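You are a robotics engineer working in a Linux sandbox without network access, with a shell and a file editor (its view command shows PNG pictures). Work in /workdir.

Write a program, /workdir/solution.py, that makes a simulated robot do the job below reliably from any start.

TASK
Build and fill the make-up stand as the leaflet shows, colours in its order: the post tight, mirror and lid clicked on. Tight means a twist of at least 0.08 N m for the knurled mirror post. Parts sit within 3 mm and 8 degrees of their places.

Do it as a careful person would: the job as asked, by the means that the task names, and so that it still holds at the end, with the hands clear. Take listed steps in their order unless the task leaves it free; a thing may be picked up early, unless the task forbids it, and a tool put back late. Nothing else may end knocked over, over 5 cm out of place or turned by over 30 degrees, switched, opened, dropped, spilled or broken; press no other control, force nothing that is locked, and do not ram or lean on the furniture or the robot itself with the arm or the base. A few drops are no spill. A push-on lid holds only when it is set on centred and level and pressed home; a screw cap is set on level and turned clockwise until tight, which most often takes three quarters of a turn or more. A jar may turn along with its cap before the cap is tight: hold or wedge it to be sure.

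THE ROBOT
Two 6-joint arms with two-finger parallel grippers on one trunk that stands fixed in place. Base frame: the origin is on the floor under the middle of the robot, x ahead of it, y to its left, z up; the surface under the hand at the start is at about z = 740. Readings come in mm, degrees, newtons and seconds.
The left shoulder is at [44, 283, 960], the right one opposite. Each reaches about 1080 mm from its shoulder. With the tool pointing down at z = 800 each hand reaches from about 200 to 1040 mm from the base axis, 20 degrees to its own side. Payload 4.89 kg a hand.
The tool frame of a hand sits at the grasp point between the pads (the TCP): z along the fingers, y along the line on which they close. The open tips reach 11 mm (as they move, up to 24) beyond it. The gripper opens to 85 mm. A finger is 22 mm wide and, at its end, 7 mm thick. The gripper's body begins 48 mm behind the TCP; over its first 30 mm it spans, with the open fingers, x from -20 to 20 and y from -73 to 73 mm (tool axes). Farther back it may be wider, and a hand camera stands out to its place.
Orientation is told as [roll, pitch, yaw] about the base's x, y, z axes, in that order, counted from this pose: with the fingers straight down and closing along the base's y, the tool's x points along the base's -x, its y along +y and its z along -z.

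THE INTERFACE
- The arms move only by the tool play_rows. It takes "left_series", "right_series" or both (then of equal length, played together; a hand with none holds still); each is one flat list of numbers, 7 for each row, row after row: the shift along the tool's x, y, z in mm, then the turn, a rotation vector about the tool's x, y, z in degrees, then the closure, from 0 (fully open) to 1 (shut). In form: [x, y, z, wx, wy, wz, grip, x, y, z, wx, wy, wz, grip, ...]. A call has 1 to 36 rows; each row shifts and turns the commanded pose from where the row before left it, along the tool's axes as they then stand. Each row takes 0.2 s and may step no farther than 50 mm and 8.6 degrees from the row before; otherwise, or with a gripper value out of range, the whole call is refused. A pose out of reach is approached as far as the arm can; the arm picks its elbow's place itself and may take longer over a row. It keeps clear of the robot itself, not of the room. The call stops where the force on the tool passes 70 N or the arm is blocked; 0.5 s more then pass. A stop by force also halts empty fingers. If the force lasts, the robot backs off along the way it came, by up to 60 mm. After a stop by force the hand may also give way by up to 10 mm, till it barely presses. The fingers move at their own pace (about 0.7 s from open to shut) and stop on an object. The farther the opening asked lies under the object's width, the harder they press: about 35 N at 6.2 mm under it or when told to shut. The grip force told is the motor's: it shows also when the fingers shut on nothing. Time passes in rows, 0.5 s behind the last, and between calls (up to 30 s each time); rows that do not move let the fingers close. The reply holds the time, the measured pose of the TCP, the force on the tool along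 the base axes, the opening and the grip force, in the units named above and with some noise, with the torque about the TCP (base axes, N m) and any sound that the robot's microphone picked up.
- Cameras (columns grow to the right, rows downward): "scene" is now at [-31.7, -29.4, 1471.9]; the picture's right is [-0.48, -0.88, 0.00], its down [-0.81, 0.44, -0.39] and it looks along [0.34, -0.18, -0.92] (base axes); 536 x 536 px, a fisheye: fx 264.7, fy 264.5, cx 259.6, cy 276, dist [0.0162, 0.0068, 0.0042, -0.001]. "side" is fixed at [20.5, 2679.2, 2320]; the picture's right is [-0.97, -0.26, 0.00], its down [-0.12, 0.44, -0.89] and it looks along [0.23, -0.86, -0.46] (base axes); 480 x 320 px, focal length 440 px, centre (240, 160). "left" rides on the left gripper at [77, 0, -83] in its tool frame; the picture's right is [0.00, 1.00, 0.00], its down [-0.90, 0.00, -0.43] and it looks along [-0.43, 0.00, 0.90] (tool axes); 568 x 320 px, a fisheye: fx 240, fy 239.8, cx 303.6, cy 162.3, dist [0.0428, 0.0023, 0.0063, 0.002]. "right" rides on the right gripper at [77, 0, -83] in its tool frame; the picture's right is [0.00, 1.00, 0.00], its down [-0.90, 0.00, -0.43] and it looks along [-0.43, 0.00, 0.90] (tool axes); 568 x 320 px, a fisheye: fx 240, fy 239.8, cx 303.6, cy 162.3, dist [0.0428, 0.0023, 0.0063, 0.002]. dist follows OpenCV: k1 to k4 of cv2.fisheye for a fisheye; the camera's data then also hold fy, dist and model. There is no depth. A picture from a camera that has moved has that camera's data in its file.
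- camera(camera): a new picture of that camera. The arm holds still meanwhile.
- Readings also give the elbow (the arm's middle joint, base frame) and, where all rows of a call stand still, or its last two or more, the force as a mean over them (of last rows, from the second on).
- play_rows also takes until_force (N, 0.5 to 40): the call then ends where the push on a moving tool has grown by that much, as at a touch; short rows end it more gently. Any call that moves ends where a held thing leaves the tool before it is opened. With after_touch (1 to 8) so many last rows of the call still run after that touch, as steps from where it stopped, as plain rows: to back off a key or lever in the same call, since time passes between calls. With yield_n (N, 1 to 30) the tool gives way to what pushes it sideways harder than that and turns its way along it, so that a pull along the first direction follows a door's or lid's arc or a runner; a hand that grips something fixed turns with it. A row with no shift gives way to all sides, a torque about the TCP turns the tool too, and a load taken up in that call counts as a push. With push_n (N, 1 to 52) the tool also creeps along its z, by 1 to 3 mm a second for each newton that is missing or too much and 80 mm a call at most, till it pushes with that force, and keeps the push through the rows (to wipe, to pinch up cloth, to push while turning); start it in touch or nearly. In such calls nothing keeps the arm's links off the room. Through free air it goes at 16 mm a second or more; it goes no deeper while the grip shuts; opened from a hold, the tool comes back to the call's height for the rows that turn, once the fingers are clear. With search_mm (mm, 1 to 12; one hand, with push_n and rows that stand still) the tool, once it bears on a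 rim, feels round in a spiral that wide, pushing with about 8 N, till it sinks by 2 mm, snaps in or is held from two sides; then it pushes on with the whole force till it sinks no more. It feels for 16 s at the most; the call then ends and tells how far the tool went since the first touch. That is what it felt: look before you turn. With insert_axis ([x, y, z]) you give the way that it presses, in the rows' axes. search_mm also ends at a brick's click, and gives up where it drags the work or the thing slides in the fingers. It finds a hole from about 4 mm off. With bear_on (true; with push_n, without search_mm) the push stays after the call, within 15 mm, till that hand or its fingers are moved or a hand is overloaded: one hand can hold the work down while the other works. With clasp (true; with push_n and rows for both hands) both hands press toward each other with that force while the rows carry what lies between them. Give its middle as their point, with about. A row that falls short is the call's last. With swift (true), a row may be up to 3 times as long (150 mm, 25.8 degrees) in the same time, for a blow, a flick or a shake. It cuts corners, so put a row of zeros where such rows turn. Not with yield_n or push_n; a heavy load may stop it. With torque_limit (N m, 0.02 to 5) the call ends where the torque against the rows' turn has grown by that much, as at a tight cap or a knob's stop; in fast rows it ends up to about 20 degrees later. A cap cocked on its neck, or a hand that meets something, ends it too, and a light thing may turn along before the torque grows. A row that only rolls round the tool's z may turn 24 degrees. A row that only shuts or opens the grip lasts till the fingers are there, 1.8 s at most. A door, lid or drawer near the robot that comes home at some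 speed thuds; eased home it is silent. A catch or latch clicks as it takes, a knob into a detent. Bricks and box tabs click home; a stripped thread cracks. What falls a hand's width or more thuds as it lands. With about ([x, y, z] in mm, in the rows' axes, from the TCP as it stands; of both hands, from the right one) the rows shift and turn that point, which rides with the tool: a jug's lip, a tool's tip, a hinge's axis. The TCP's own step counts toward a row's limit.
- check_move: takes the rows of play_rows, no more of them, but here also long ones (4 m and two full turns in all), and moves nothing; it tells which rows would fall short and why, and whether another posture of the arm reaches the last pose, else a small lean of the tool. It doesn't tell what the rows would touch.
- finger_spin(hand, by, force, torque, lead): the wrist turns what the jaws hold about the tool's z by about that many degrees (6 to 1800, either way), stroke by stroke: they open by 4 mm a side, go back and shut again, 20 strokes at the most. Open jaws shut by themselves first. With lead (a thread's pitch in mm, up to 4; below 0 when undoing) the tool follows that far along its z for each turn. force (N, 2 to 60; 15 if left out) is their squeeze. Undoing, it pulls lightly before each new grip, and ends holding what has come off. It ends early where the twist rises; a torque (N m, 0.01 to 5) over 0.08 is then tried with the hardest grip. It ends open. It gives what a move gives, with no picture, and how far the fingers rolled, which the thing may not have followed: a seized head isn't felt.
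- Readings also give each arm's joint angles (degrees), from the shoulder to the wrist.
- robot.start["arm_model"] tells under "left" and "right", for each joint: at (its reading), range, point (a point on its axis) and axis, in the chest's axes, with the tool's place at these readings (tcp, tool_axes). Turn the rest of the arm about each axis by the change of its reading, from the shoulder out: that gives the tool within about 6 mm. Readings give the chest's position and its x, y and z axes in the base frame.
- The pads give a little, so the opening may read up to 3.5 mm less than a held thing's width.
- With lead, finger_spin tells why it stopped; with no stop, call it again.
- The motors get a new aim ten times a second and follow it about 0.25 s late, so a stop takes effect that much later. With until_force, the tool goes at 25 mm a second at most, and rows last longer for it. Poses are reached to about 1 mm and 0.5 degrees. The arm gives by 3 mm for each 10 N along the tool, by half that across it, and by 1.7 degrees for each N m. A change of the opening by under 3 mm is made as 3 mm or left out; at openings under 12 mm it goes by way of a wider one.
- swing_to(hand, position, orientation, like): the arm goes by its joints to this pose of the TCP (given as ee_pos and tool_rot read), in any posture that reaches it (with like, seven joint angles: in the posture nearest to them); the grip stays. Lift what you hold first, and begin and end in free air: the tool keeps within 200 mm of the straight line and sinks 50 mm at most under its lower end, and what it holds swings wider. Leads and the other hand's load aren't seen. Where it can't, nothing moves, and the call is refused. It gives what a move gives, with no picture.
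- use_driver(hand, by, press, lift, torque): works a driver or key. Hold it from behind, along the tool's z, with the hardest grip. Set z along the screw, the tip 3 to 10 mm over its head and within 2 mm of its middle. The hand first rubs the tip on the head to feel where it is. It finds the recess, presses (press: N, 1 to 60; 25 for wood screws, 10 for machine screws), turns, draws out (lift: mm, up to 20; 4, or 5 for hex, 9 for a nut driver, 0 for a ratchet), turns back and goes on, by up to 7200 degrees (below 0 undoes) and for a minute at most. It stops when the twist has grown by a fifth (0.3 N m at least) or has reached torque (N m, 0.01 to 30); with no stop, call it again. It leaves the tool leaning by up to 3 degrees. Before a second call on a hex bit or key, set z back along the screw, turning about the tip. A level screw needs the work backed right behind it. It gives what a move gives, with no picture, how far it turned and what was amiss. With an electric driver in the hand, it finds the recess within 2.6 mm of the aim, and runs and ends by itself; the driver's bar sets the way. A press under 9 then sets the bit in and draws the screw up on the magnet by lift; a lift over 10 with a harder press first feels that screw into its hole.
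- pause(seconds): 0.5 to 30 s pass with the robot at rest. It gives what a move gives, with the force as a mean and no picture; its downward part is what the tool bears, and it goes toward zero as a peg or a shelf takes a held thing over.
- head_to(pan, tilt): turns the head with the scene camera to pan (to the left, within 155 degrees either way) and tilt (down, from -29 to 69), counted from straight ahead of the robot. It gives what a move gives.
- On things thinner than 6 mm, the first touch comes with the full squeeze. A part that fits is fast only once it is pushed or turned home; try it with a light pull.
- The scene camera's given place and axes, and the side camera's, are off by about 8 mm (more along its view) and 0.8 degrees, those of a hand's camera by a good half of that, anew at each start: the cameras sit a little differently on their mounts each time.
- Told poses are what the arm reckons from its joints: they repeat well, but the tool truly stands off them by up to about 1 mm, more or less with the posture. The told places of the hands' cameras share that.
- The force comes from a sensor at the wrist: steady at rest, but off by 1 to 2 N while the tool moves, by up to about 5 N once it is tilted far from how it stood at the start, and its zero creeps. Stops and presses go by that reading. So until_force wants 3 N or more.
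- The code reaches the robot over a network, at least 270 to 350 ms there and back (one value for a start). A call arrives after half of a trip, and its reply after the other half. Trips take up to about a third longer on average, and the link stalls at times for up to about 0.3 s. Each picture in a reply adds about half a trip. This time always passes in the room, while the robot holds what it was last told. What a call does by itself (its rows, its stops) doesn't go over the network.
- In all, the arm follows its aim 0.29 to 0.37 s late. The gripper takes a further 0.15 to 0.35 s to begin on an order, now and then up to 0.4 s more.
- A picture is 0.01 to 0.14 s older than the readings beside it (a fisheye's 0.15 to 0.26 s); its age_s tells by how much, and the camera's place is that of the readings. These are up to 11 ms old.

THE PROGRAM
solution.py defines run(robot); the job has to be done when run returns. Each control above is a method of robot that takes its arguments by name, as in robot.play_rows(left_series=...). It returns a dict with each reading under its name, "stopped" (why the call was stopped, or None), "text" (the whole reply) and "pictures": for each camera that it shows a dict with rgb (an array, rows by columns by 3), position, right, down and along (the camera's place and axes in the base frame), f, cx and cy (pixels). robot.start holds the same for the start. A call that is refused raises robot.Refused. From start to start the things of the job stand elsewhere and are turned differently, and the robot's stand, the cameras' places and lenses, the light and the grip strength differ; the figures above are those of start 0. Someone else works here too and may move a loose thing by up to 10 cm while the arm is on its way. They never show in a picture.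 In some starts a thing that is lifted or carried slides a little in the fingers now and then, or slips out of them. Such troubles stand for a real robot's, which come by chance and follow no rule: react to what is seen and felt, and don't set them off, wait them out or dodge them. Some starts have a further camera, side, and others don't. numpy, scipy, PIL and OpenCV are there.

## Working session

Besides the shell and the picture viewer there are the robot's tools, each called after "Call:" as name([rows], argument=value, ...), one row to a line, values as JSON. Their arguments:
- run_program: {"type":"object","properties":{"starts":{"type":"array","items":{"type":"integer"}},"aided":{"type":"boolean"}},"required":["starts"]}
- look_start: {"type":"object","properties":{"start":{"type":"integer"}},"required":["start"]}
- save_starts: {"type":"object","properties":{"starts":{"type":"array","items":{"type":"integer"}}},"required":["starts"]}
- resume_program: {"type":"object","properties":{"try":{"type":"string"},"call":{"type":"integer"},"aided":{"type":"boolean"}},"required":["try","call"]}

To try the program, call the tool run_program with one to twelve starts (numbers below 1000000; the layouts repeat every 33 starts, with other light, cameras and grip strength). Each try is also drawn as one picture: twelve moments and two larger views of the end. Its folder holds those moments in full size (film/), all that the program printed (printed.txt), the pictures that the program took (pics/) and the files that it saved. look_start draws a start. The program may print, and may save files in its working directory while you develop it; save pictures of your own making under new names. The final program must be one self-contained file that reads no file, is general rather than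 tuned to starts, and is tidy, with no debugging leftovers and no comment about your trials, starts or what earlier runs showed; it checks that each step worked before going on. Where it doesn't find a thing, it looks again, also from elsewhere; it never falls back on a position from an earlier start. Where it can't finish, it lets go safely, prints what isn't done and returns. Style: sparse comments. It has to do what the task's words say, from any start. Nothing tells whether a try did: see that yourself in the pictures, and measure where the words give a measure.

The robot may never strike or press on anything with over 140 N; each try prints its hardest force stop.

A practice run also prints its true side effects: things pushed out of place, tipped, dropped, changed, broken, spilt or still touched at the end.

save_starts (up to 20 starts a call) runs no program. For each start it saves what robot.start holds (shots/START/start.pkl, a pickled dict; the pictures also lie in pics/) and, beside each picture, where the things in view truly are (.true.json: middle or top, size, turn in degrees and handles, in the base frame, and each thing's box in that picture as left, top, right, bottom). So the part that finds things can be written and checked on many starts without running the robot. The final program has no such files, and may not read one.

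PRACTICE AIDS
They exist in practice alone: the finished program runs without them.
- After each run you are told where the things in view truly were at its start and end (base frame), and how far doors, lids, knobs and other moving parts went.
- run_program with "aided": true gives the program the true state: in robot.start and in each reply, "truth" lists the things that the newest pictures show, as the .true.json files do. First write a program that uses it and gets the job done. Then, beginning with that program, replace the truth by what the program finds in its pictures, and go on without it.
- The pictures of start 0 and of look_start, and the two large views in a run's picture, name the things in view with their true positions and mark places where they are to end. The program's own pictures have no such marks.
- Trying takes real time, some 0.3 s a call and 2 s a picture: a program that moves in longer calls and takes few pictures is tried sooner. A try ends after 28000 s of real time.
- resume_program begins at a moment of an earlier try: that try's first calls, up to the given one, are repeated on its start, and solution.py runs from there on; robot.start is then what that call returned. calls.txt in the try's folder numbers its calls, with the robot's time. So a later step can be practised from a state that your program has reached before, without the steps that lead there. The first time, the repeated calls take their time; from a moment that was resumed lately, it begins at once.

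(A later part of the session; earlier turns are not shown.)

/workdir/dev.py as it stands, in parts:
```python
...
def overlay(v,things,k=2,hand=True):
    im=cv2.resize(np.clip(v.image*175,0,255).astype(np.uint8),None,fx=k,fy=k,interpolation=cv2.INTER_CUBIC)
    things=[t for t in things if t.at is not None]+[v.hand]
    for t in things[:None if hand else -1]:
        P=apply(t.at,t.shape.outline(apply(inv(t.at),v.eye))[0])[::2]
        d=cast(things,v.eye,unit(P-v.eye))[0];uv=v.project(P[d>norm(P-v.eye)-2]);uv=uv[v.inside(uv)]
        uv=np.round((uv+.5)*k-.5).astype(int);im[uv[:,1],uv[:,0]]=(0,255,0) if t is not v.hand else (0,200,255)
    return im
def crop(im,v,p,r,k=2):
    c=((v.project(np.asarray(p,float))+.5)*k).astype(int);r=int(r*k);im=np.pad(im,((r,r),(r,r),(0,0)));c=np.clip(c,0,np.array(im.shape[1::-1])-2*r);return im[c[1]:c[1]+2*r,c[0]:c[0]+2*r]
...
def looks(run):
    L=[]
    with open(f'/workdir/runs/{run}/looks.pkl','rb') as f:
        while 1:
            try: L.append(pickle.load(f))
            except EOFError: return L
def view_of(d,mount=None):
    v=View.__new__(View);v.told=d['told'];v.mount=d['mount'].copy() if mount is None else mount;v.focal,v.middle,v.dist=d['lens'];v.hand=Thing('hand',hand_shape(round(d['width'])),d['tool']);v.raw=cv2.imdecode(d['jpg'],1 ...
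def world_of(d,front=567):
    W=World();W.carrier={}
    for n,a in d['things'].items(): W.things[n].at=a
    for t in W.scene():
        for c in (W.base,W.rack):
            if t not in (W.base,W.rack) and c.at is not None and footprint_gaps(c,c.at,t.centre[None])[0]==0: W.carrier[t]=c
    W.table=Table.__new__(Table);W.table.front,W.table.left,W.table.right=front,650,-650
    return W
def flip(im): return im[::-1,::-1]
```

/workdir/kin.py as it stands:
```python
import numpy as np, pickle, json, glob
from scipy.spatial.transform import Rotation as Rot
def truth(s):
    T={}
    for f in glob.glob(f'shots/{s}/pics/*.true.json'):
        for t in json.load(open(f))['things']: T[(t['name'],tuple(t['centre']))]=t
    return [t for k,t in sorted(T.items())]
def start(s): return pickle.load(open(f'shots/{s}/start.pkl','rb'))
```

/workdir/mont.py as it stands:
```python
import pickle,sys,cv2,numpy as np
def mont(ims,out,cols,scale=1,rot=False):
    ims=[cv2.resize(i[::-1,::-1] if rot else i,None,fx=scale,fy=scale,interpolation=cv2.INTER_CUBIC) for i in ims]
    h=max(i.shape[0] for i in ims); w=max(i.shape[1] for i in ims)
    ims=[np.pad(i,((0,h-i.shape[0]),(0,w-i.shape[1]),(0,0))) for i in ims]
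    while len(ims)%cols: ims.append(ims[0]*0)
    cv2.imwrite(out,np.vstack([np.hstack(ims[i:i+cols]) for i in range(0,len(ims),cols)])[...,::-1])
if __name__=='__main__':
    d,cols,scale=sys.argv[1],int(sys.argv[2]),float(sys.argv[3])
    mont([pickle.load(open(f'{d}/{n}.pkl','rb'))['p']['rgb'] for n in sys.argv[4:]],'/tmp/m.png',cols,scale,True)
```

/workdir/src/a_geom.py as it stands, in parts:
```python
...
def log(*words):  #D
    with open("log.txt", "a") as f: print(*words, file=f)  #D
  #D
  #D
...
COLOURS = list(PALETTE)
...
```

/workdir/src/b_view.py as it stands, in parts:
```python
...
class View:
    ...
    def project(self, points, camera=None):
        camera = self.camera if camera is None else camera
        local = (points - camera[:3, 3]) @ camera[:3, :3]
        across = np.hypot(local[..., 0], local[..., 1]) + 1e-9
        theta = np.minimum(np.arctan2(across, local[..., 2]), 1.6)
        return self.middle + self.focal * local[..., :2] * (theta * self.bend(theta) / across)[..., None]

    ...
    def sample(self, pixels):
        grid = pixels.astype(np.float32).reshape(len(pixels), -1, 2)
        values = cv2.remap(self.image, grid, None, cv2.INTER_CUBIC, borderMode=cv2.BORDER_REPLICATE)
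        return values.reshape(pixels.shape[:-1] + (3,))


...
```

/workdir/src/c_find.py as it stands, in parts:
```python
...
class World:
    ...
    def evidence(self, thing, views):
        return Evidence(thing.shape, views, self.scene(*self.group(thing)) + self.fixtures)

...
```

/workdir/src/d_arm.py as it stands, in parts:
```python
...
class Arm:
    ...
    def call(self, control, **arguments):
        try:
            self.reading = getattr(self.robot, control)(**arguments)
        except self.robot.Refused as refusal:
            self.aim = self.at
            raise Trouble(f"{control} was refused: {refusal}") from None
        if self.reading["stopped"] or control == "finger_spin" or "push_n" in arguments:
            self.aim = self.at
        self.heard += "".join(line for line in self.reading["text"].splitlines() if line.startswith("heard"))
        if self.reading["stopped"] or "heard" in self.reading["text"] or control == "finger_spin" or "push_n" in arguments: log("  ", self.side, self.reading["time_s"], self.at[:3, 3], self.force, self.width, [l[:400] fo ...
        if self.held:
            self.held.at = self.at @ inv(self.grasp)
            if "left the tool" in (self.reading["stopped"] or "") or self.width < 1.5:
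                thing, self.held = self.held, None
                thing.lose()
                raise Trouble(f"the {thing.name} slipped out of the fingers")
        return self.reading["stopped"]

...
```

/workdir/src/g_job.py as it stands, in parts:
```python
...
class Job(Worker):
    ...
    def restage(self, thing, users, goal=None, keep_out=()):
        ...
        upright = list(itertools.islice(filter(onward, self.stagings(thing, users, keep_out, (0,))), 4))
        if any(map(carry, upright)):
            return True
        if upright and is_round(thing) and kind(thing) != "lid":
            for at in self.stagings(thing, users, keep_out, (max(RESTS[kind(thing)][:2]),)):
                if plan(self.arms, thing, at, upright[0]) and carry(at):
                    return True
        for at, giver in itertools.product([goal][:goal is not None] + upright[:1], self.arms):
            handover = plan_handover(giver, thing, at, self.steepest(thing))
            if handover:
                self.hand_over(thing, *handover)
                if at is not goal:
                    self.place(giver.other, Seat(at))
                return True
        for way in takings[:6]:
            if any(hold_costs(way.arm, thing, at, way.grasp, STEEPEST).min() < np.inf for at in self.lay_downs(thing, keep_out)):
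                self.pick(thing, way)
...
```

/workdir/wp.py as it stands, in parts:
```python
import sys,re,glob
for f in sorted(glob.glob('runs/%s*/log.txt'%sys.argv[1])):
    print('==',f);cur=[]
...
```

Call:
run_program(starts=[100,101,102,103,104,105,106,107,108,109], aided=true)

```text
start 100: the program ran to its end; ended at 3645 s after 1495 calls; force stops 0; side effects: none; picture: runs/019_start100/film.png
truly, at the start (base frame, mm): bamboo stand base middle [872.0, 82.0, 755.0], turned 11.0 degrees; long divider middle [970.0, 368.0, 763.0], turned -83.0 degrees; short divider middle [921.0, 403.0, 763.0], turned -83.0 degrees; short divider middle [876.0, 397.0, 763.0], turned -83.0 degrees; short divider middle [834.0, 393.0, 763.0], turned -83.0 degrees; black brush cup middle [701.0, 473.0, 783.0], turned 2.0 degrees; teal cotton pot middle [1045.0, -118.0, 768.0], turned -66.0 degrees; red lipstick middle [627.0, 30.0, 776.0], turned 145.0 degrees; red nail polish middle [677.0, -121.0, 776.0], turned -133.0 degrees; orange lipstick middle [772.0, -366.0, 776.0], turned 96.0 degrees; orange nail polish middle [638.0, -204.0, 776.0], turned 161.0 degrees; pink lipstick middle [906.0, -87.0, 776.0], turned 48.0 degrees; pink nail polish middle [735.0, -300.0, 776.0], turned -103.0 degrees; purple lipstick middle [672.0, 150.0, 776.0], turned 92.0 degrees; purple nail polish middle [664.0, -65.0, 776.0], turned -86.0 degrees; knurled mirror post middle [650.0, 215.0, 751.0], turned 84.0 degrees
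truly, at the end (base frame, mm): bamboo stand base middle [813.0, 57.0, 755.0], turned -33.0 degrees; long divider middle [797.0, 32.0, 769.0], turned -33.0 degrees; short divider middle [796.0, 32.0, 769.0], turned -123.0 degrees; short divider middle [766.0, 52.0, 769.0], turned -123.0 degrees; short divider middle [827.0, 13.0, 769.0], turned -123.0 degrees; black brush cup middle [744.0, 149.0, 796.0], turned -9.0 degrees; teal cotton pot middle [924.0, 32.0, 781.0], turned -42.0 degrees; red lipstick middle [627.0, 30.0, 776.0], turned 145.0 degrees; red nail polish middle [761.0, 77.0, 790.0], turned 101.0 degrees; orange lipstick middle [772.0, -366.0, 776.0], turned 96.0 degrees; orange nail polish middle [651.0, -169.0, 754.0], turned 161.0 degrees; pink lipstick middle [906.0, -87.0, 776.0], turned 48.0 degrees; pink nail polish middle [820.0, 38.0, 790.0], turned 4.0 degrees; purple lipstick middle [638.0, 181.0, 776.0], turned 92.0 degrees; purple nail polish middle [568.0, -82.0, 754.0], turned 151.0 degrees; knurled mirror post middle [840.0, 99.0, 791.0], turned 27.0 degrees
11 drops; ['first short divider', 'mirror', 'orange polish', 'purple polish', 'time']

start 101: the program ran to its end; ended at 3183 s after 1299 calls; force stops 0; side effects: none; picture: runs/019_start101/film.png
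truly, at the start (base frame, mm): bamboo stand base middle [836.0, -47.0, 755.0], turned 79.0 degrees; long divider middle [984.0, 230.0, 763.0], turned -101.0 degrees; short divider middle [947.0, 278.0, 763.0], turned -101.0 degrees; short divider middle [903.0, 286.0, 763.0], turned -101.0 degrees; short divider middle [861.0, 295.0, 763.0], turned -101.0 degrees; black brush cup middle [752.0, 204.0, 783.0], turned 98.0 degrees; teal cotton pot middle [994.0, -25.0, 768.0], turned -3.0 degrees; red lipstick middle [711.0, -420.0, 776.0], turned -68.0 degrees; red nail polish middle [812.0, -320.0, 776.0], turned 124.0 degrees; orange lipstick middle [850.0, -379.0, 776.0], turned -176.0 degrees; orange nail polish middle [877.0, -499.0, 776.0], turned -47.0 degrees; pink lipstick middle [792.0, -247.0, 776.0], turned 51.0 degrees; pink nail polish middle [698.0, -88.0, 776.0], turned -26.0 degrees; purple lipstick middle [741.0, -351.0, 776.0], turned -160.0 degrees; purple nail polish middle [721.0, -295.0, 776.0], turned -13.0 degrees; knurled mirror post middle [655.0, 167.0, 751.0], turned -141.0 degrees
truly, at the end (base frame, mm): bamboo stand base middle [770.0, -9.0, 755.0], turned 87.0 degrees; long divider middle [800.0, -11.0, 769.0], turned -93.0 degrees; short divider middle [893.0, -182.0, 742.0], turned -173.0 degrees; short divider middle [799.0, -47.0, 769.0], turned -2.0 degrees; short divider middle [802.0, 25.0, 769.0], turned 177.0 degrees; black brush cup middle [725.0, -115.0, 796.0], turned 43.0 degrees; teal cotton pot middle [736.0, 100.0, 781.0], turned 9.0 degrees; red lipstick middle [815.0, -66.0, 790.0], turned -51.0 degrees; red nail polish middle [778.0, -65.0, 790.0], turned 174.0 degrees; orange lipstick middle [817.0, -30.0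, 790.0], turned -130.0 degrees; orange nail polish middle [783.0, -28.0, 790.0], turned 114.0 degrees; pink lipstick middle [819.0, 6.0, 790.0], turned -166.0 degrees; pink nail polish middle [783.0, 9.0, 790.0], turned -172.0 degrees; purple lipstick middle [821.0, 42.0, 790.0], turned 163.0 degrees; purple nail polish middle [784.0, 44.0, 790.0], turned -138.0 degrees; knurled mirror post middle [720.0, -7.0, 791.0], turned 174.0 degrees
9 drops; ['first short divider']

start 102: the program ran to its end; ended at 1998 s after 793 calls; force stops 1, the hardest at 90 N; side effects: none; picture: runs/019_start102/film.png
truly, at the start (base frame, mm): bamboo stand base middle [813.0, 169.0, 755.0], turned -178.0 degrees; long divider middle [1003.0, 386.0, 763.0], turned -76.0 degrees; short divider middle [950.0, 414.0, 763.0], turned -76.0 degrees; short divider middle [906.0, 403.0, 763.0], turned -76.0 degrees; short divider middle [864.0, 393.0, 763.0], turned -76.0 degrees; black brush cup middle [649.0, 351.0, 783.0], turned -174.0 degrees; teal cotton pot middle [1044.0, -193.0, 768.0], turned 66.0 degrees; red lipstick middle [922.0, -312.0, 776.0], turned 131.0 degrees; red nail polish middle [808.0, -171.0, 776.0], turned -54.0 degrees; orange lipstick middle [733.0, 30.0, 776.0], turned 60.0 degrees; orange nail polish middle [790.0, -264.0, 776.0], turned 11.0 degrees; pink lipstick middle [851.0, -410.0, 776.0], turned -62.0 degrees; pink nail polish middle [682.0, -274.0, 776.0], turned 65.0 degrees; purple lipstick middle [671.0, -57.0, 776.0], turned 176.0 degrees; purple nail polish middle [886.0, -128.0, 776.0], turned 56.0 degrees; knurled mirror post middle [612.0, 84.0, 751.0], turned 146.0 degrees
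truly, at the end (base frame, mm): bamboo stand base middle [814.0, 169.0, 755.0], turned -178.0 degrees; long divider middle [1003.0, 517.0, 763.0], turned -80.0 degrees; short divider middle [950.0, 548.0, 763.0], turned -80.0 degrees; short divider middle [905.0, 540.0, 763.0], turned -80.0 degrees; short divider middle [863.0, 533.0, 763.0], turned -80.0 degrees; black brush cup middle [924.0, 133.0, 796.0], turned 58.0 degrees; teal cotton pot middle [708.0, 126.0, 781.0], turned 79.0 degrees; red lipstick middle [866.0, 219.0, 790.0], turned -29.0 degrees; red nail polish middle [867.0, 183.0, 790.0], turned -81.0 degrees; orange lipstick middle [829.0, 219.0, 790.0], turned 45.0 degrees; orange nail polish middle [833.0, 181.0, 790.0], turned -16.0 degrees; pink lipstick middle [795.0, 216.0, 790.0], turned 64.0 degrees; pink nail polish middle [796.0, 180.0, 790.0], turned 68.0 degrees; purple lipstick middle [758.0, 215.0, 790.0], turned 159.0 degrees; purple nail polish middle [760.0, 179.0, 790.0], turned 39.0 degrees; knurled mirror post middle [816.0, 119.0, 791.0], turned -90.0 degrees
10 drops; ['long divider']

start 103: the program ran to its end; ended at 3082 s after 1207 calls; force stops 0; side effects: none; picture: runs/019_start103/film.png
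truly, at the start (base frame, mm): bamboo stand base middle [809.0, -67.0, 755.0], turned -169.0 degrees; long divider middle [941.0, 288.0, 763.0], turned -70.0 degrees; short divider middle [885.0, 310.0, 763.0], turned -70.0 degrees; short divider middle [843.0, 295.0, 763.0], turned -70.0 degrees; short divider middle [802.0, 280.0, 763.0], turned -70.0 degrees; black brush cup middle [642.0, 370.0, 783.0], turned -110.0 degrees; teal cotton pot middle [701.0, -234.0, 768.0], turned -65.0 degrees; red lipstick middle [704.0, -364.0, 776.0], turned -164.0 degrees; red nail polish middle [788.0, -208.0, 776.0], turned -157.0 degrees; orange lipstick middle [606.0, -93.0, 776.0], turned -20.0 degrees; orange nail polish middle [1008.0, -342.0, 776.0], turned -171.0 degrees; pink lipstick middle [874.0, -347.0, 776.0], turned 8.0 degrees; pink nail polish middle [829.0, -447.0, 776.0], turned 60.0 degrees; purple lipstick middle [628.0, 166.0, 776.0], turned -78.0 degrees; purple nail polish middle [821.0, -293.0, 776.0], turned 5.0 degrees; knurled mirror post middle [686.0, 97.0, 751.0], turned -79.0 degrees
truly, at the end (base frame, mm): bamboo stand base middle [804.0, -61.0, 755.0], turned -169.0 degrees; long divider middle [799.0, -31.0, 769.0], turned 11.0 degrees; short divider middle [798.0, -32.0, 769.0], turned -79.0 degrees; short divider middle [763.0, -38.0, 769.0], turned -79.0 degrees; black brush cup middle [918.0, -79.0, 796.0], turned -137.0 degrees; teal cotton pot middle [706.0, -120.0, 781.0], turned -66.0 degrees; red lipstick middle [848.0, -5.0, 790.0], turned -74.0 degrees; red nail polish middle [854.0, -39.0, 790.0], turned -72.0 degrees; orange lipstick middle [812.0, -11.0, 790.0], turned -19.0 degrees; orange nail polish middle [820.0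, -46.0, 790.0], turned -159.0 degrees; pink lipstick middle [779.0, -16.0, 790.0], turned 52.0 degrees; pink nail polish middle [784.0, -53.0, 790.0], turned 144.0 degrees; purple lipstick middle [741.0, -23.0, 790.0], turned -92.0 degrees; purple nail polish middle [749.0, -60.0, 790.0], turned 13.0 degrees; knurled mirror post middle [814.0, -110.0, 791.0], turned -141.0 degrees; round stand mirror middle [961.0, -207.0, 753.0], turned -163.0 degrees
13 drops; ['mirror', 'lid']

start 104: the program ran to its end; ended at 2946 s after 1185 calls; force stops 0; side effects: none; picture: runs/019_start104/film.png
truly, at the start (base frame, mm): bamboo stand base middle [762.0, 194.0, 755.0], turned -3.0 degrees; long divider middle [962.0, 385.0, 763.0], turned -105.0 degrees; short divider middle [928.0, 435.0, 763.0], turned -105.0 degrees; short divider middle [885.0, 446.0, 763.0], turned -105.0 degrees; short divider middle [843.0, 457.0, 763.0], turned -105.0 degrees; black brush cup middle [739.0, 360.0, 783.0], turned -16.0 degrees; teal cotton pot middle [970.0, 175.0, 768.0], turned 55.0 degrees; red lipstick middle [709.0, -226.0, 776.0], turned 146.0 degrees; red nail polish middle [946.0, -161.0, 776.0], turned -60.0 degrees; orange lipstick middle [661.0, -362.0, 776.0], turned 96.0 degrees; orange nail polish middle [822.0, -236.0, 776.0], turned -117.0 degrees; pink lipstick middle [655.0, -268.0, 776.0], turned -171.0 degrees; pink nail polish middle [815.0, -331.0, 776.0], turned 4.0 degrees; purple lipstick middle [750.0, -309.0, 776.0], turned 152.0 degrees; purple nail polish middle [956.0, -85.0, 776.0], turned 160.0 degrees; knurled mirror post middle [702.0, 5.0, 751.0], turned 131.0 degrees
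truly, at the end (base frame, mm): bamboo stand base middle [761.0, 195.0, 755.0], turned -3.0 degrees; long divider middle [909.0, 325.0, 753.0], turned -116.0 degrees; short divider middle [744.0, 500.0, 755.0], turned -180.0 degrees; short divider middle [885.0, 446.0, 763.0], turned -105.0 degrees; short divider middle [844.0, 457.0, 763.0], turned -105.0 degrees; black brush cup middle [655.0, 242.0, 796.0], turned -160.0 degrees; teal cotton pot middle [871.0, 229.0, 781.0], turned 167.0 degrees; red lipstick middle [705.0, 149.0, 790.0], turned -164.0 degrees; red nail polish middle [705.0, 186.0, 790.0], turned 32.0 degrees; orange lipstick middle [739.0, 149.0, 790.0], turned 123.0 degrees; orange nail polish middle [741.0, 183.0, 790.0], turned -135.0 degrees; pink lipstick middle [775.0, 145.0, 790.0], turned -141.0 degrees; pink nail polish middle [777.0, 180.0, 790.0], turned 164.0 degrees; purple lipstick middle [812.0, 143.0, 790.0], turned -114.0 degrees; purple nail polish middle [812.0, 179.0, 790.0], turned 134.0 degrees; knurled mirror post middle [764.0, 245.0, 791.0], turned 53.0 degrees
11 drops; ['long divider']

start 105: the program crashed; ended at 241 s after 94 calls; force stops 0; side effects: none; picture: runs/019_start105/film.png
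truly, at the start (base frame, mm): bamboo stand base middle [917.0, 49.0, 755.0], turned -19.0 degrees; long divider middle [967.0, 333.0, 763.0], turned -94.0 degrees; short divider middle [925.0, 376.0, 763.0], turned -94.0 degrees; short divider middle [880.0, 379.0, 763.0], turned -94.0 degrees; short divider middle [837.0, 382.0, 763.0], turned -94.0 degrees; black brush cup middle [739.0, 472.0, 783.0], turned -52.0 degrees; teal cotton pot middle [885.0, -276.0, 768.0], turned -177.0 degrees; red lipstick middle [716.0, -132.0, 776.0], turned -158.0 degrees; red nail polish middle [777.0, -357.0, 776.0], turned -145.0 degrees; orange lipstick middle [873.0, -99.0, 776.0], turned 109.0 degrees; orange nail polish middle [947.0, -294.0, 776.0], turned 26.0 degrees; pink lipstick middle [894.0, -431.0, 776.0], turned 39.0 degrees; pink nail polish middle [820.0, -116.0, 776.0], turned 26.0 degrees; purple lipstick middle [1040.0, -246.0, 776.0], turned -154.0 degrees; purple nail polish middle [808.0, -438.0, 776.0], turned -143.0 degrees; knurled mirror post middle [736.0, 216.0, 751.0], turned -93.0 degrees
truly, at the end (base frame, mm): bamboo stand base middle [917.0, 49.0, 755.0], turned -19.0 degrees; long divider middle [967.0, 333.0, 763.0], turned -94.0 degrees; short divider middle [925.0, 376.0, 763.0], turned -94.0 degrees; short divider middle [880.0, 379.0, 763.0], turned -94.0 degrees; short divider middle [837.0, 382.0, 763.0], turned -94.0 degrees; black brush cup middle [739.0, 472.0, 783.0], turned -52.0 degrees; teal cotton pot middle [885.0, -276.0, 768.0], turned -177.0 degrees; red lipstick middle [716.0, -132.0, 776.0], turned -158.0 degrees; red nail polish middle [777.0, -357.0, 776.0], turned -145.0 degrees; orange lipstick middle [873.0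, -99.0, 776.0], turned 109.0 degrees; orange nail polish middle [947.0, -294.0, 776.0], turned 26.0 degrees; pink lipstick middle [894.0, -431.0, 776.0], turned 39.0 degrees; pink nail polish middle [820.0, -116.0, 776.0], turned 26.0 degrees; purple lipstick middle [1040.0, -246.0, 776.0], turned -154.0 degrees; purple nail polish middle [808.0, -438.0, 776.0], turned -143.0 degrees; knurled mirror post middle [736.0, 216.0, 751.0], turned -93.0 degrees
Traceback (most recent call last):
  File "solution.py", line 2019, in run
    job.take_stock(); job.persist(job.arrange, lambda: job.arranged)
    ~~~~~~~~~~~~~~^^
  File "solution.py", line 1673, in take_stock
    self.find(thing)
    ~~~~~~~~~^^^^^^^
  File "solution.py", line 1419, in find
    raise Missing(f"the {thing.name} can't be found")
<run_path>.Missing: the orange polish can't be found

start 106: the program ran to its end; ended at 3500 s after 1434 calls; force stops 0; side effects: none; picture: runs/019_start106/film.png
truly, at the start (base frame, mm): bamboo stand base middle [939.0, -90.0, 755.0], turned -104.0 degrees; long divider middle [936.0, 248.0, 763.0], turned -72.0 degrees; short divider middle [881.0, 271.0, 763.0], turned -72.0 degrees; short divider middle [838.0, 257.0, 763.0], turned -72.0 degrees; short divider middle [797.0, 243.0, 763.0], turned -72.0 degrees; black brush cup middle [774.0, -24.0, 783.0], turned -135.0 degrees; teal cotton pot middle [706.0, -332.0, 768.0], turned -102.0 degrees; red lipstick middle [823.0, -501.0, 776.0], turned 146.0 degrees; red nail polish middle [929.0, -306.0, 776.0], turned -95.0 degrees; orange lipstick middle [801.0, -228.0, 776.0], turned -109.0 degrees; orange nail polish middle [709.0, -178.0, 776.0], turned 59.0 degrees; pink lipstick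 middle [665.0, -262.0, 776.0], turned -45.0 degrees; pink nail polish middle [766.0, -148.0, 776.0], turned 117.0 degrees; purple lipstick middle [725.0, -542.0, 776.0], turned 27.0 degrees; purple nail polish middle [674.0, -503.0, 776.0], turned -35.0 degrees; knurled mirror post middle [604.0, -180.0, 751.0], turned -147.0 degrees
truly, at the end (base frame, mm): bamboo stand base middle [819.0, -43.0, 755.0], turned -60.0 degrees; long divider middle [792.0, -57.0, 769.0], turned -60.0 degrees; short divider middle [885.0, 253.0, 758.0], turned -28.0 degrees; short divider middle [840.0, 259.0, 763.0], turned -72.0 degrees; short divider middle [810.0, -89.0, 769.0], turned 30.0 degrees; black brush cup middle [800.0, 71.0, 796.0], turned -167.0 degrees; teal cotton pot middle [907.0, -116.0, 781.0], turned -122.0 degrees; red lipstick middle [750.0, -20.0, 790.0], turned 180.0 degrees; red nail polish middle [781.0, -1.0, 790.0], turned -53.0 degrees; orange lipstick middle [767.0, -50.0, 790.0], turned -133.0 degrees; orange nail polish middle [799.0, -33.0, 790.0], turned 79.0 degrees; pink lipstick middle [785.0, -82.0, 790.0], turned -59.0 degrees; pink nail polish middle [817.0, -65.0, 790.0], turned -93.0 degrees; purple lipstick middle [803.0, -112.0, 790.0], turned 34.0 degrees; purple nail polish middle [836.0, -96.0, 790.0], turned 78.0 degrees; knurled mirror post middle [862.0, -18.0, 791.0], turned -179.0 degrees
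11 drops; ['first short divider', 'second short divider']

start 107: the program ran to its end; ended at 3743 s after 1461 calls; force stops 0; side effects: none; picture: runs/019_start107/film.png
truly, at the start (base frame, mm): bamboo stand base middle [852.0, 97.0, 755.0], turned 37.0 degrees; long divider middle [890.0, 405.0, 763.0], turned -94.0 degrees; short divider middle [847.0, 447.0, 763.0], turned -94.0 degrees; short divider middle [802.0, 450.0, 763.0], turned -94.0 degrees; short divider middle [759.0, 453.0, 763.0], turned -94.0 degrees; black brush cup middle [661.0, 311.0, 783.0], turned 63.0 degrees; teal cotton pot middle [894.0, -247.0, 768.0], turned 8.0 degrees; red lipstick middle [658.0, -118.0, 776.0], turned 68.0 degrees; red nail polish middle [911.0, -368.0, 776.0], turned -89.0 degrees; orange lipstick middle [656.0, 146.0, 776.0], turned 47.0 degrees; orange nail polish middle [796.0, -125.0, 776.0], turned 173.0 degrees; pink lipstick middle [727.0, -316.0, 776.0], turned -107.0 degrees; pink nail polish middle [962.0, -80.0, 776.0], turned 94.0 degrees; purple lipstick middle [730.0, -270.0, 776.0], turned -115.0 degrees; purple nail polish middle [606.0, -46.0, 776.0], turned -122.0 degrees; knurled mirror post middle [1046.0, 343.0, 751.0], turned 73.0 degrees
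truly, at the end (base frame, mm): bamboo stand base middle [840.0, 101.0, 755.0], turned 39.0 degrees; long divider middle [859.0, 77.0, 769.0], turned -141.0 degrees; short divider middle [859.0, 78.0, 769.0], turned -52.0 degrees; short divider middle [830.0, 55.0, 769.0], turned -51.0 degrees; short divider middle [887.0, 100.0, 769.0], turned -51.0 degrees; black brush cup middle [730.0, 64.0, 796.0], turned -43.0 degrees; teal cotton pot middle [899.0, 199.0, 781.0], turned -96.0 degrees; red lipstick middle [827.0, 30.0, 790.0], turned 67.0 degrees; red nail polish middle [804.0, 59.0, 790.0], turned -3.0 degrees; orange lipstick middle [856.0, 53.0, 790.0], turned 90.0 degrees; orange nail polish middle [833.0, 80.0, 790.0], turned -16.0 degrees; pink lipstick middle [883.0, 75.0, 790.0], turned -119.0 degrees; pink nail polish middle [860.0, 104.0, 790.0], turned -118.0 degrees; purple lipstick middle [911.0, 96.0, 790.0], turned -46.0 degrees; purple nail polish middle [891.0, 126.0, 790.0], turned -142.0 degrees; knurled mirror post middle [809.0, 140.0, 791.0], turned 18.0 degrees
15 drops; []

start 108: the program ran to its end; ended at 2991 s after 1261 calls; force stops 0; side effects: mstand cup on the floor; picture: runs/019_start108/film.png
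truly, at the start (base frame, mm): bamboo stand base middle [807.0, 50.0, 755.0], turned -93.0 degrees; long divider middle [876.0, 361.0, 763.0], turned -79.0 degrees; short divider middle [824.0, 391.0, 763.0], turned -79.0 degrees; short divider middle [780.0, 382.0, 763.0], turned -79.0 degrees; short divider middle [738.0, 374.0, 763.0], turned -79.0 degrees; black brush cup middle [663.0, 127.0, 783.0], turned -83.0 degrees; teal cotton pot middle [984.0, -212.0, 768.0], turned -170.0 degrees; red lipstick middle [779.0, -138.0, 776.0], turned -45.0 degrees; red nail polish middle [710.0, -248.0, 776.0], turned 168.0 degrees; orange lipstick middle [805.0, -421.0, 776.0], turned -156.0 degrees; orange nail polish middle [821.0, -285.0, 776.0], turned -5.0 degrees; pink lipstick middle [617.0, -42.0, 776.0], turned -60.0 degrees; pink nail polish middle [812.0, -223.0, 776.0], turned 75.0 degrees; purple lipstick middle [869.0, -341.0, 776.0], turned 97.0 degrees; purple nail polish middle [1019.0, 22.0, 776.0], turned 159.0 degrees; knurled mirror post middle [984.0, 118.0, 752.0], turned 137.0 degrees
truly, at the end (base frame, mm): bamboo stand base middle [810.0, 51.0, 755.0], turned -95.0 degrees; long divider middle [864.0, 354.0, 750.0], turned -76.0 degrees; short divider middle [820.0, 541.0, 755.0], turned 0.0 degrees; short divider middle [788.0, 382.0, 763.0], turned -77.0 degrees; short divider middle [746.0, 373.0, 763.0], turned -77.0 degrees; black brush cup middle [146.0, 479.0, 24.0], turned 130.0 degrees; teal cotton pot middle [841.0, -60.0, 781.0], turned -164.0 degrees; red lipstick middle [767.0, 108.0, 790.0], turned -67.0 degrees; red nail polish middle [802.0, 106.0, 790.0], turned 151.0 degrees; orange lipstick middle [764.0, 72.0,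 790.0], turned -108.0 degrees; orange nail polish middle [800.0, 68.0, 790.0], turned -124.0 degrees; pink lipstick middle [626.0, -5.0, 751.0], turned -86.0 degrees; pink nail polish middle [797.0, 33.0, 790.0], turned 170.0 degrees; purple lipstick middle [759.0, 1.0, 790.0], turned -173.0 degrees; purple nail polish middle [794.0, -2.0, 790.0], turned -157.0 degrees; knurled mirror post middle [860.0, 46.0, 791.0], turned 95.0 degrees
10 drops; ['long divider', 'mirror', 'cup', 'pink lipstick']

start 109: the program ran to its end; ended at 3132 s after 1234 calls; force stops 0; side effects: mstand pot on the floor; picture: runs/019_start109/film.png
truly, at the start (base frame, mm): bamboo stand base middle [813.0, -48.0, 755.0], turned -91.0 degrees; long divider middle [965.0, 202.0, 763.0], turned -101.0 degrees; short divider middle [928.0, 250.0, 763.0], turned -101.0 degrees; short divider middle [884.0, 259.0, 763.0], turned -101.0 degrees; short divider middle [842.0, 267.0, 763.0], turned -101.0 degrees; black brush cup middle [642.0, 189.0, 783.0], turned -167.0 degrees; teal cotton pot middle [667.0, -48.0, 768.0], turned -171.0 degrees; red lipstick middle [657.0, -298.0, 776.0], turned 46.0 degrees; red nail polish middle [821.0, -396.0, 776.0], turned 143.0 degrees; orange lipstick middle [775.0, -265.0, 776.0], turned -94.0 degrees; orange nail polish middle [848.0, -282.0, 776.0], turned 106.0 degrees; pink lipstick middle [694.0, -236.0, 776.0], turned -19.0 degrees; pink nail polish middle [932.0, 63.0, 776.0], turned -169.0 degrees; purple lipstick middle [1059.0, -326.0, 776.0], turned 27.0 degrees; purple nail polish middle [607.0, -272.0, 776.0], turned 77.0 degrees; knurled mirror post middle [650.0, 81.0, 752.0], turned 162.0 degrees
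truly, at the end (base frame, mm): bamboo stand base middle [804.0, -54.0, 755.0], turned -90.0 degrees; long divider middle [774.0, -54.0, 769.0], turned -90.0 degrees; short divider middle [774.0, -54.0, 769.0], turned -180.0 degrees; short divider middle [774.0, -18.0, 769.0], turned -180.0 degrees; short divider middle [774.0, -90.0, 769.0], turned -180.0 degrees; black brush cup middle [844.0, 54.0, 796.0], turned 168.0 degrees; teal cotton pot middle [346.0, -486.0, 24.0], turned -161.0 degrees; red lipstick middle [755.0, 0.0, 790.0], turned 50.0 degrees; red nail polish middle [793.0, 1.0, 790.0], turned -138.0 degrees; orange lipstick middle [756.0, -35.0, 790.0], turned 30.0 degrees; orange nail polish middle [793.0, -35.0, 790.0], turned 107.0 degrees; pink lipstick middle [757.0, -72.0, 790.0], turned 100.0 degrees; pink nail polish middle [791.0, -72.0, 790.0], turned -153.0 degrees; purple lipstick middle [756.0, -108.0, 790.0], turned 106.0 degrees; purple nail polish middle [792.0, -108.0, 790.0], turned 167.0 degrees; knurled mirror post middle [854.0, -54.0, 791.0], turned -49.0 degrees
11 drops; ['pot']
```

```bash
cd /workdir; cat > dr.py <<'E'
"""dr.py run : one line per drop"""
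import sys,glob,re
for d in sorted(glob.glob(f'runs/{sys.argv[1]}_*')):
    L=open(d+'/log.txt').read().split('\n');look=0;out=[];cur=None
    for n,l in enumerate(L):
        if l.startswith('  look'): look=int(l.split()[1]);t=float(l.split()[3])
        if l.startswith('DROP') or 'slipped out' in l and 'TROUBLE' in l:
            cur=[('D ' if l[0]=='D' else 'S ')+re.sub(r'^(DROP|TROUBLE the) ','',l).replace(' divider','').replace(' slipped out of the fingers','').split('[')[0].rsplit(' ',2 if l[0]=='D' else 0)[0],f'L{n+1} k{look+1}'];out.append(cur)
        elif cur is not None and l.startswith('locate') and len(cur)==2: cur.append(re.sub(r'[^\d. -]','',l).replace('. ',' ').strip().replace('  ',' '))
        elif cur is not None and l.startswith('pick'): cur.append('p')
        elif cur is not None and l.startswith('handover'): cur.append('h')
        elif l.startswith(('TROUBLE','FAIL')) and 'dropped' not in l:
            if cur is None: cur=['-',f'L{n+1} k{look}'];out.append(cur)
            cur.append('FAIL' if l[0]=='F' else '!'+'_'.join(l.split()[-2:]))
            if l[0]=='F': cur=None
        elif l.startswith('  seated') and cur is not None and not any(x.startswith(('pick','place')) and cur[0].split()[1] in x for x in L[n:n+25]): cur=None
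    print(d[5:])
    for o in out:
        if len(sys.argv)>2 or any(x[0] in '!FS' for x in o):
            import itertools
            print('  ',' '.join(k+(f'*{c}' if c>1 else '') for k,c in ((k,len(list(g))) for k,g in itertools.groupby(o)))[:230])
E
python dr.py 019
```

```text
019_start100
   S first short L161 k36 0.17 810 41 793 129 !be_found*2 FAIL
   S third short L585 k144 1.17 801 -140 754 0 p !go_in p
   D mirror 5 15 L736 k174 0.6 810 181 752 86 p !be_taken*8 FAIL
   D orange polish 0 17 L1063 k245 0.13 761 56 832 83 !be_found*3 FAIL
   D purple polish 1 17 L1408 k353 0.62 571 -84 754 90 p !purple_polish p !purple_polish p !purple_polish p !purple_polish p !purple_polish p !purple_polish p !purple_polish p !purple_polish FAIL
019_start101
   S first short L113 k28 1.11 872 79 751 77 p h p
   D first short 5 14 L173 k39 1.22 892 -178 742 90 p !short_divider p !short_divider p !short_divider p !short_divider p !short_divider p !short_divider p !short_divider p !short_divider FAIL
   S third short L384 k76 1.24 859 143 741 90 p*2 !be_taken p h p
   D mirror 7 24 L554 k110 0.26 723 331 812 109 !be_found p
   S pot L958 k197 0.82 697 188 767 0 p
   D purple polish 0 29 L1112 k224 0.88 720 -296 776 1 p !it_was p*2
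   S red lipstick L1220 k243 0.92 711 -421 776 1 p
019_start102
   - L67 k13 !fell_short p !fell_short p !fell_short p !fell_short p !fell_short p !fell_short p !fell_short p !fell_short FAIL
   - L304 k37 !it_was p
   D orange polish 13 38 L549 k81 0.53 781 -153 754 90 p !orange_polish p !orange_polish p !it_was p*2
019_start103
   D long 3 26 L64 k15 0.64 943 290 763 1 p !it_was p !the_frame p
   - L171 k34 !it_was p
   D first short 24 25 L181 k36 0.52 802 -43 785 0 p !the_frame p
   S first short L253 k48 1.11 743 204 755 0 p
   D mirror 18 20 L437 k88 0.29 973 -196 754 87 !be_found*3 FAIL
   - L915 k196 !the_lid p !the_lid p !the_lid p !the_lid p !the_lid p !the_lid p !the_lid p !the_lid FAIL
019_start104
   S first short L178 k48 0.49 912 745 762 46 p*3 !long_divider p !long_divider p !long_divider p !long_divider p !long_divider p !long_divider p !long_divider FAIL
   S purple polish L920 k192 0.81 777 -10 754 90 p*2
   D orange lipstick 24 29 L994 k207 1.07 689 98 750 90 p*2 !it_was p
019_start105
019_start106
   D first short 6 27 L112 k27 0.29 773 -57 788 50 !be_found*2 p !short_divider FAIL
   D second short 0 27 L509 k154 0.56 844 542 770 131 !be_found*3 FAIL
   - L930 k272 !clear_way p*2
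   D cup 1 14 L1015 k289 0.77 710 -48 780 119 p !it_was pTraceback (most recent call last):
  File "/workdir/dr.py", line 16, in <module>
    elif l.startswith('  seated') and cur is not None and not any(x.startswith(('pick','place')) and cur[0].split()[1] in x for x in L[n:n+25]): cur=None
                                                              ~~~^^^^^^^^^^^^^^^^^^^^^^^^^^^^^^^^^^^^^^^^^^^^^^^^^^^^^^^^^^^^^^^^^^^^^^^^^^^^^^
  File "/workdir/dr.py", line 16, in <genexpr>
    elif l.startswith('  seated') and cur is not None and not any(x.startswith(('pick','place')) and cur[0].split()[1] in x for x in L[n:n+25]): cur=None
                                                                                                     ~~~~~~~~~~~~~~^^^
IndexError: list index out of range
```

```bash
cd /workdir; sed -i "s/cur\[0\].split()\[1\] in x/cur[0][2:7] in x/" dr.py; python dr.py 019 | sed -n '/start106/,$p' | tail -n +6; echo; grep -v "^   rate\|^  look\|mouth" runs/019_start105/log.txt | cut -c1-110 | head -32 | tail -22; grep -B8 "locate orange polish" runs/019_start105/log.txt | head -24 | cut -c1-100; sed -n 55,75p runs/019_start102/log.txt | cut -c1-330
```

```text
019_start107
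   S first short L182 k41 1.07 793 187 749 84 p h p !go_in p
   - L407 k87 !it_was p !go_in p
   S third short L463 k97 1.1 770 264 742 90 p*2 !it_was p*2 !be_taken p !short_divider p h p
   - L1272 k244 !it_was p*2
   S purple lipstick L1415 k270 1.06 836 -145 749 91 p*2
019_start108
   D long 5 24 L67 k15 0.81 855 350 750 90 p*3 !long_divider p !long_divider p !long_divider p !long_divider p !long_divider p !long_divider p !long_divider p !long_divider FAIL
   D mirror 11 22 L214 k44 0.18 678 120 817 91 p !be_found*3 FAIL
   - L514 k162 !be_found*3 FAIL
   D pink lipstick 3 9 L1001 k283 1.09 593 27 750 90 p*2 !it_was p !clear_way p !clear_way p !clear_way p !clear_way p !clear_way p !clear_way p !clear_way p !clear_way FAIL
019_start109
   - L160 k36 !go_in p
   - L286 k66 !it_was p
   D pot 1 51 L445 k99 -0.2 842 -161 781 179 !be_found*3 FAIL

locate post 0.8 (array([737., 217., 752.]), 98)
locate cup 0.97 (array([738., 474., 783.]), 0)
locate pot 0.81 (array([ 887., -274.,  768.]), 0)
locate lid 1.11 (array([691., -51., 752.]), 0)
locate red polish 0.76 (array([ 777., -357.,  776.]), 0)
locate red lipstick 1.02 (array([ 717., -131.,  776.]), 0)
locate orange polish 0 None
locate orange lipstick 1.02 (array([874., -98., 776.]), 0)
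locate pink polish 0.78 (array([ 820., -115.,  776.]), 0)
locate pink lipstick 1.07 (array([ 896., -431.,  776.]), 0)
locate purple polish 0.74 (array([ 808., -438.,  776.]), 0)
locate purple lipstick 1.0 (array([1042., -245.,  776.]), 0)
table {'front': 620.0, 'right': -585.0, 'left': 710.0}
leaflet 0.1592529939280616 [1119.  -25.  740.] -89 0.8536952177851456
leaflet polish ('red', 'orange', 'pink', 'purple') [0.15 0.32]
leaflet lipstick ('red', 'orange', 'pink', 'purple') [0.1 0.3]
locate orange polish 0.6 (array([ 948., -293.,  776.]), 0)
locate orange polish 0.27 (array([ 697., -154.,  815.]), 116)
locate orange polish 0.27 (array([ 906., -256.,  821.]), 23)
locate orange polish 0 None
locate orange polish 0.24 (array([ 948., -295.,  775.]), 1)
locate orange polish 0 None
   rate 0.58 0.74 0.0 [ 887. -274.  768.] 0
locate pot 0.81 (array([ 887., -274.,  768.]), 0)
   rate 0.85 0.87 0.0 [691. -51. 752.] 0
locate lid 1.11 (array([691., -51., 752.]), 0)
   rate 0.67 0.32 0.0 [ 777. -357.  776.] 0
locate red polish 0.76 (array([ 777., -357.,  776.]), 0)
   rate 0.85 0.56 0.0 [ 717. -131.  776.] 0
locate red lipstick 1.02 (array([ 717., -131.,  776.]), 0)
locate orange polish 0 None
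--
   rate 0.7 0.05 0.0 [ 948. -293.  776.] 2
   rate 0.7 0.06 0.08 [ 948. -293.  776.] 0
   rate 0.7 0.07 0.0 [ 948. -293.  776.] 2
   rate 0.69 0.04 0.08 [ 948. -293.  776.] 0
   rate 0.7 0.06 0.0 [ 948. -293.  776.] 2
   rate 0.69 0.05 0.08 [ 948. -293.  776.] 0
   rate 0.71 0.0 0.0 [ 948. -293.  776.] 2
   rate 0.7 0.0 0.08 [ 948. -293.  776.] 0
locate orange polish 0.6 (array([ 948., -293.,  776.]), 0)
  look 16 right 145.5 [ 947.2 -307.7  930.1]
  look 17 right 151.1 [ 932.4 -295.3  930.3]
  look 18 right 156.8 [ 943.2 -278.7  930.1]
   rate 0.45 0.03 -0.1 [ 690. -149.  811.] 114
   rate 0.42 0.09 -0.08 [ 697. -154.  815.] 116
  look 13 left 123.5 [816.2 185.2 865. ]
  track base 0.74 [-0.13  0.69  0.  ]
  track base 0.82 [-0.51  0.51  0.  ]
mount left [ 6.43 -0.15  0.04] [ 0.16 -0.2  -0.18] [813.95 170.35 740.  ]
site rack 4.7 (array([0., 0.]), 0) []
site base 12.7 (array([0., 0.]), 0) []
pick long divider left 8.8 tilt 30 yaw -76 [997.74 411.86 784.13]
   left 143.9 [996.6 413.9 881.1] [-0.9 -1.3  5. ] 18.4 ['stops so far: 1, the hardest at 90 N', 'stopped in row 12 (left hand): the force on the tool passed its limit at 90 N (the readings are from after the stop); the commanded pose is now the measured one']
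short left [996.6 413.9 881.1] [996.6 413.9 881.1] stopped in row 12 (left hand): the force on the tool passed its limit at 90 N (the readings are from after the stop); the commanded pose is now the measured one st axes: [[1.0, 0.0, 0.0001], [0.0, 1.0, 0.0001], [-0.0001, -0.0001, 1.0]]
head pan, tilt: [2.9, 43.9]
stops so far: 1, the hardest at 90 N
stopped in row 12 (left hand): the force on the tool passed its limit at 90 N (the readings are from after the stop); the commanded pose is now the measured one
TROUBLE the left arm fell short
  resync [ 0.09 -0.93 -1.5 ]
pick long divider left 12.5 tilt 30 yaw 104 [997.74 411.86 784.13]
short left [997.73 411.89 819.12] [997.7 413.  845. ] None , 101.6, 90.1, -33.5]
right_elbow: [-22.1, -357.0, 1372.0]
left joints allow a turn about the tool's z of: [260.0, -80.0]
chest position: [-1.2, -0.6, 960.0]
chest axes: [[1.0, 0.0, 0.0014], [0.0, 1.0, 0.0006], [-0.0014, -0.0006, 1.0]]
head pan, tilt: [2.9, 43.9]
```

```bash
cd /workdir; python - <<'E'
from dev import *
L=looks('019_start105')
ims=[]
for i in (6,7,16,17):
    d=L[i];v=view_of(d)
    ims.append(flip(crop(overlay(v,[],3,False),v,(948,-294,770),45,3)))
    print(v.sample(v.project(np.array([[948,-294,772.],[940,-294,760.],[873,-99,812]]))), np.median(v.raw/np.maximum(v.image,1e-3),axis=(0,1)))
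mont(ims,'/tmp/m.png',4)
L=looks('019_start102');d=L[13];print({n:a[:3,3].round() for n,a in d['things'].items() if a is not None and n in ('rack','mirror','long divider')})
E
grep -n "leaflet\|table" runs/019_start102/log.txt; sed -n 75,92p runs/019_start102/log.txt | grep -v "^right_\|^left j\|^chest\|^head" | cut -c1-120
```

```text
[[0.13 0.12 0.1 ]
 [0.11 0.1  0.06]
 [1.01 0.51 0.01]] [251. 242. 221.]
[[0.86 0.81 0.76]
 [1.   0.58 0.2 ]
 [0.8  0.49 0.22]] [254. 253. 233.]
[[0.86 0.8  0.74]
 [0.93 0.47 0.17]
 [1.   0.67 0.32]] [254. 251. 229.]
[[1.02 1.03 1.03]
 [1.01 0.48 0.08]
 [1.02 0.49 0.01]] [250. 241. 219.]
{'rack': array([943., 370., 740.]), 'long divider': array([1006.,  385.,  748.]), 'mirror': array([927., 309., 748.])}
43:table {'front': 575.0, 'right': -550.0, 'left': 750.0}
44:leaflet 0.18785171994456537 [1068.  -17.  740.] -90 0.8853323088270654
45:leaflet polish ('red', 'orange', 'pink', 'purple') [0.14 0.32]
46:leaflet lipstick ('red', 'orange', 'pink', 'purple') [0.09 0.29]
stops so far: 1, the hardest at 90 N
TROUBLE the left arm fell short
   left 160.8 [996.9 411.3 848.9] [-0.3 -0.2 -0.5] 35.2 ['stops so far: 1, the hardest at 90 N', 'stopped in row 5 (left
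short left [996.9 411.3 848.9] [996.9 411.3 848.9] stopped in row 5 (left hand): the held thing left the tool; the comma
stops so far: 1, the hardest at 90 N
stopped in row 5 (left hand): the held thing left the tool; the commanded pose is now the measured one
pick long divider left 13.8 tilt 30 yaw -76 [997.74 411.86 784.13]
short left [997.78 411.87 819.1 ] [996.7 413.4 843.8] None , 101.6, 90.1, -33.5]
stops so far: 1, the hardest at 90 N
```

View /tmp/m.png

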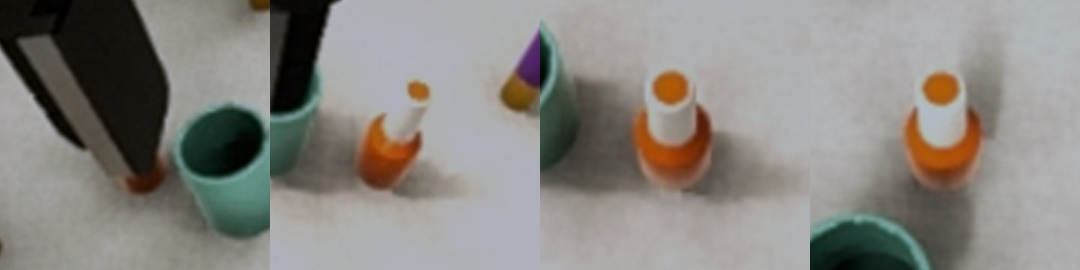

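```bash
cd /workdir; grep -h "^table\|^leaflet 0" runs/*/log.txt | sed "s/table {'front': //; s/'right'://; s/'left'://; s/leaflet 0.[0-9]* //; s/ 0\.[0-9]*$//" | paste - - | sort -u | awk '{printf "%s | ", $0} NR%2==0{print ""}' | cut -c1-200; head -c 1500 runs/019_start102/calls.txt | tail -c 300; grep -n "143\.\|160\." runs/019_start102/calls.txt | cut -c1-200; ls runs/019_start102/film; python - <<'E'
from dev import *
from PIL import Image
fs=sorted(glob.glob('runs/019_start102/film/*'))
L=looks('019_start105');d=L[17];W=world_of(d);v=view_of(d);T=W.things['orange polish']
E=W.evidence(T,[v]);print([COLOURS[c] for c in E.colours])
ims=[flip(crop(cv2.resize(np.repeat((x*127+127).astype(np.uint8)[...,None],3,2),None,fx=3,fy=3),v,(948,-294,770),45,3)) for x in E.votes[0]]
mont(ims,'/tmp/m.png',3)
E
```

```text
[1007. -162.  744.] -92	575.0,  -695.0,  600.0} | [1009. -163.  742.] -92	570.0,  -560.0,  750.0} | 
[1028. -105.  743.] -98	565.0,  -750.0,  540.0} | [1029. -104.  743.] -98	 | 
[1032. -127.  743.] -97	565.0,  -705.0,  580.0} | [1032. -127.  743.] -97	565.0,  -750.0,  540.0} | 
[1032. -127.  743.] -98	[1073.  -60.  743.] -85 | [1040.  -52.  744.] -91	570.0,  -700.0,  605.0} | 
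[1042. -230.  743.] -94	570.0,  -545.0,  745.0} | [1042. -230.  743.] -94	620.0,  -685.0,  595.0} | 
[1043. -230.  743.] -94	565.0,  -590.0,  690.0} | [1043. -230.  743.] -94	570.0,  -545.0,  745.0} | 
[1050.   31.  741.] -91	615.0,  -705.0,  595.0} | [1062. -110.  742.] -90	570.0,  -700.0,  595.0} | 
[1065.  -83.  742.] -88	570.0,  -605.0,  705.0} | [1066.  -18.  741.] -90	565.0,  -750.0,  540.0} | 
[1066.  -18.  741.] -91	570.0,  -650.0,  660.0} | [1066.  -18.  741.] -91	620.0,  -585.0,  690.0} | 
[1067. -207.  741.] -93	570.0,  -545.0,  750.0} | [1068.  -17.  740.] -90	570.0,  -655.0,  650.0} | 
[1068. -213.  744.] -92	570.0,  -635.0,  645.0} | [1069. -173.  742.] -93	565.0,  -705.0,  600.0} | 
[1069. -214.  742.] -92	575.0,  -695.0,  600.0} | [1070. -173.  742.] -93	570.0,  -650.0,  660.0} | 
[1070. -173.  742.] -93	620.0,  -685.0,  595.0} | [1072.  -36.  742.] -84	620.0,  -585.0,  710.0} | 
[1080. -151.  742.] -83	575.0,  -550.0,  750.0} | [1080. -152.  742.] -83	570.0,  -545.0,  745.0} | 
[1081. -152.  742.] -83	570.0,  -545.0,  745.0} | [1119.  -25.  740.] -89	575.0,  -750.0,  540.0} | 
[1119.  -27.  740.] -89	565.0,  -695.0,  600.0} | 
s play_rows
63 195.5 s play_rows
64 196.9 s play_rows
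65 198.8 s play_rows
66 200.4 s play_rows
67 201.6 s play_rows
68 203.8 s play_rows
69 205.2 s play_rows
70 207.2 s play_rows
71 208.6 s play_rows
72 210.2 s play_rows
73 219.8 s play_rows
74 221.0 s play_rows
75 221.4 s camera
76 222.8 s play_ro46:46 143.9 s play_rows
52:52 160.8 s play_rows
441:441 1143.9 s play_rows
449:449 1160.9 s play_rows
00_0s.png
01_43s.png
02_116s.png
03_189s.png
04_281s.png
05_451s.png
06_697s.png
07_977s.png
08_1272s.png
09_1486s.png
10_1739s.png
11_1998s.png
['white', 'orange']
```

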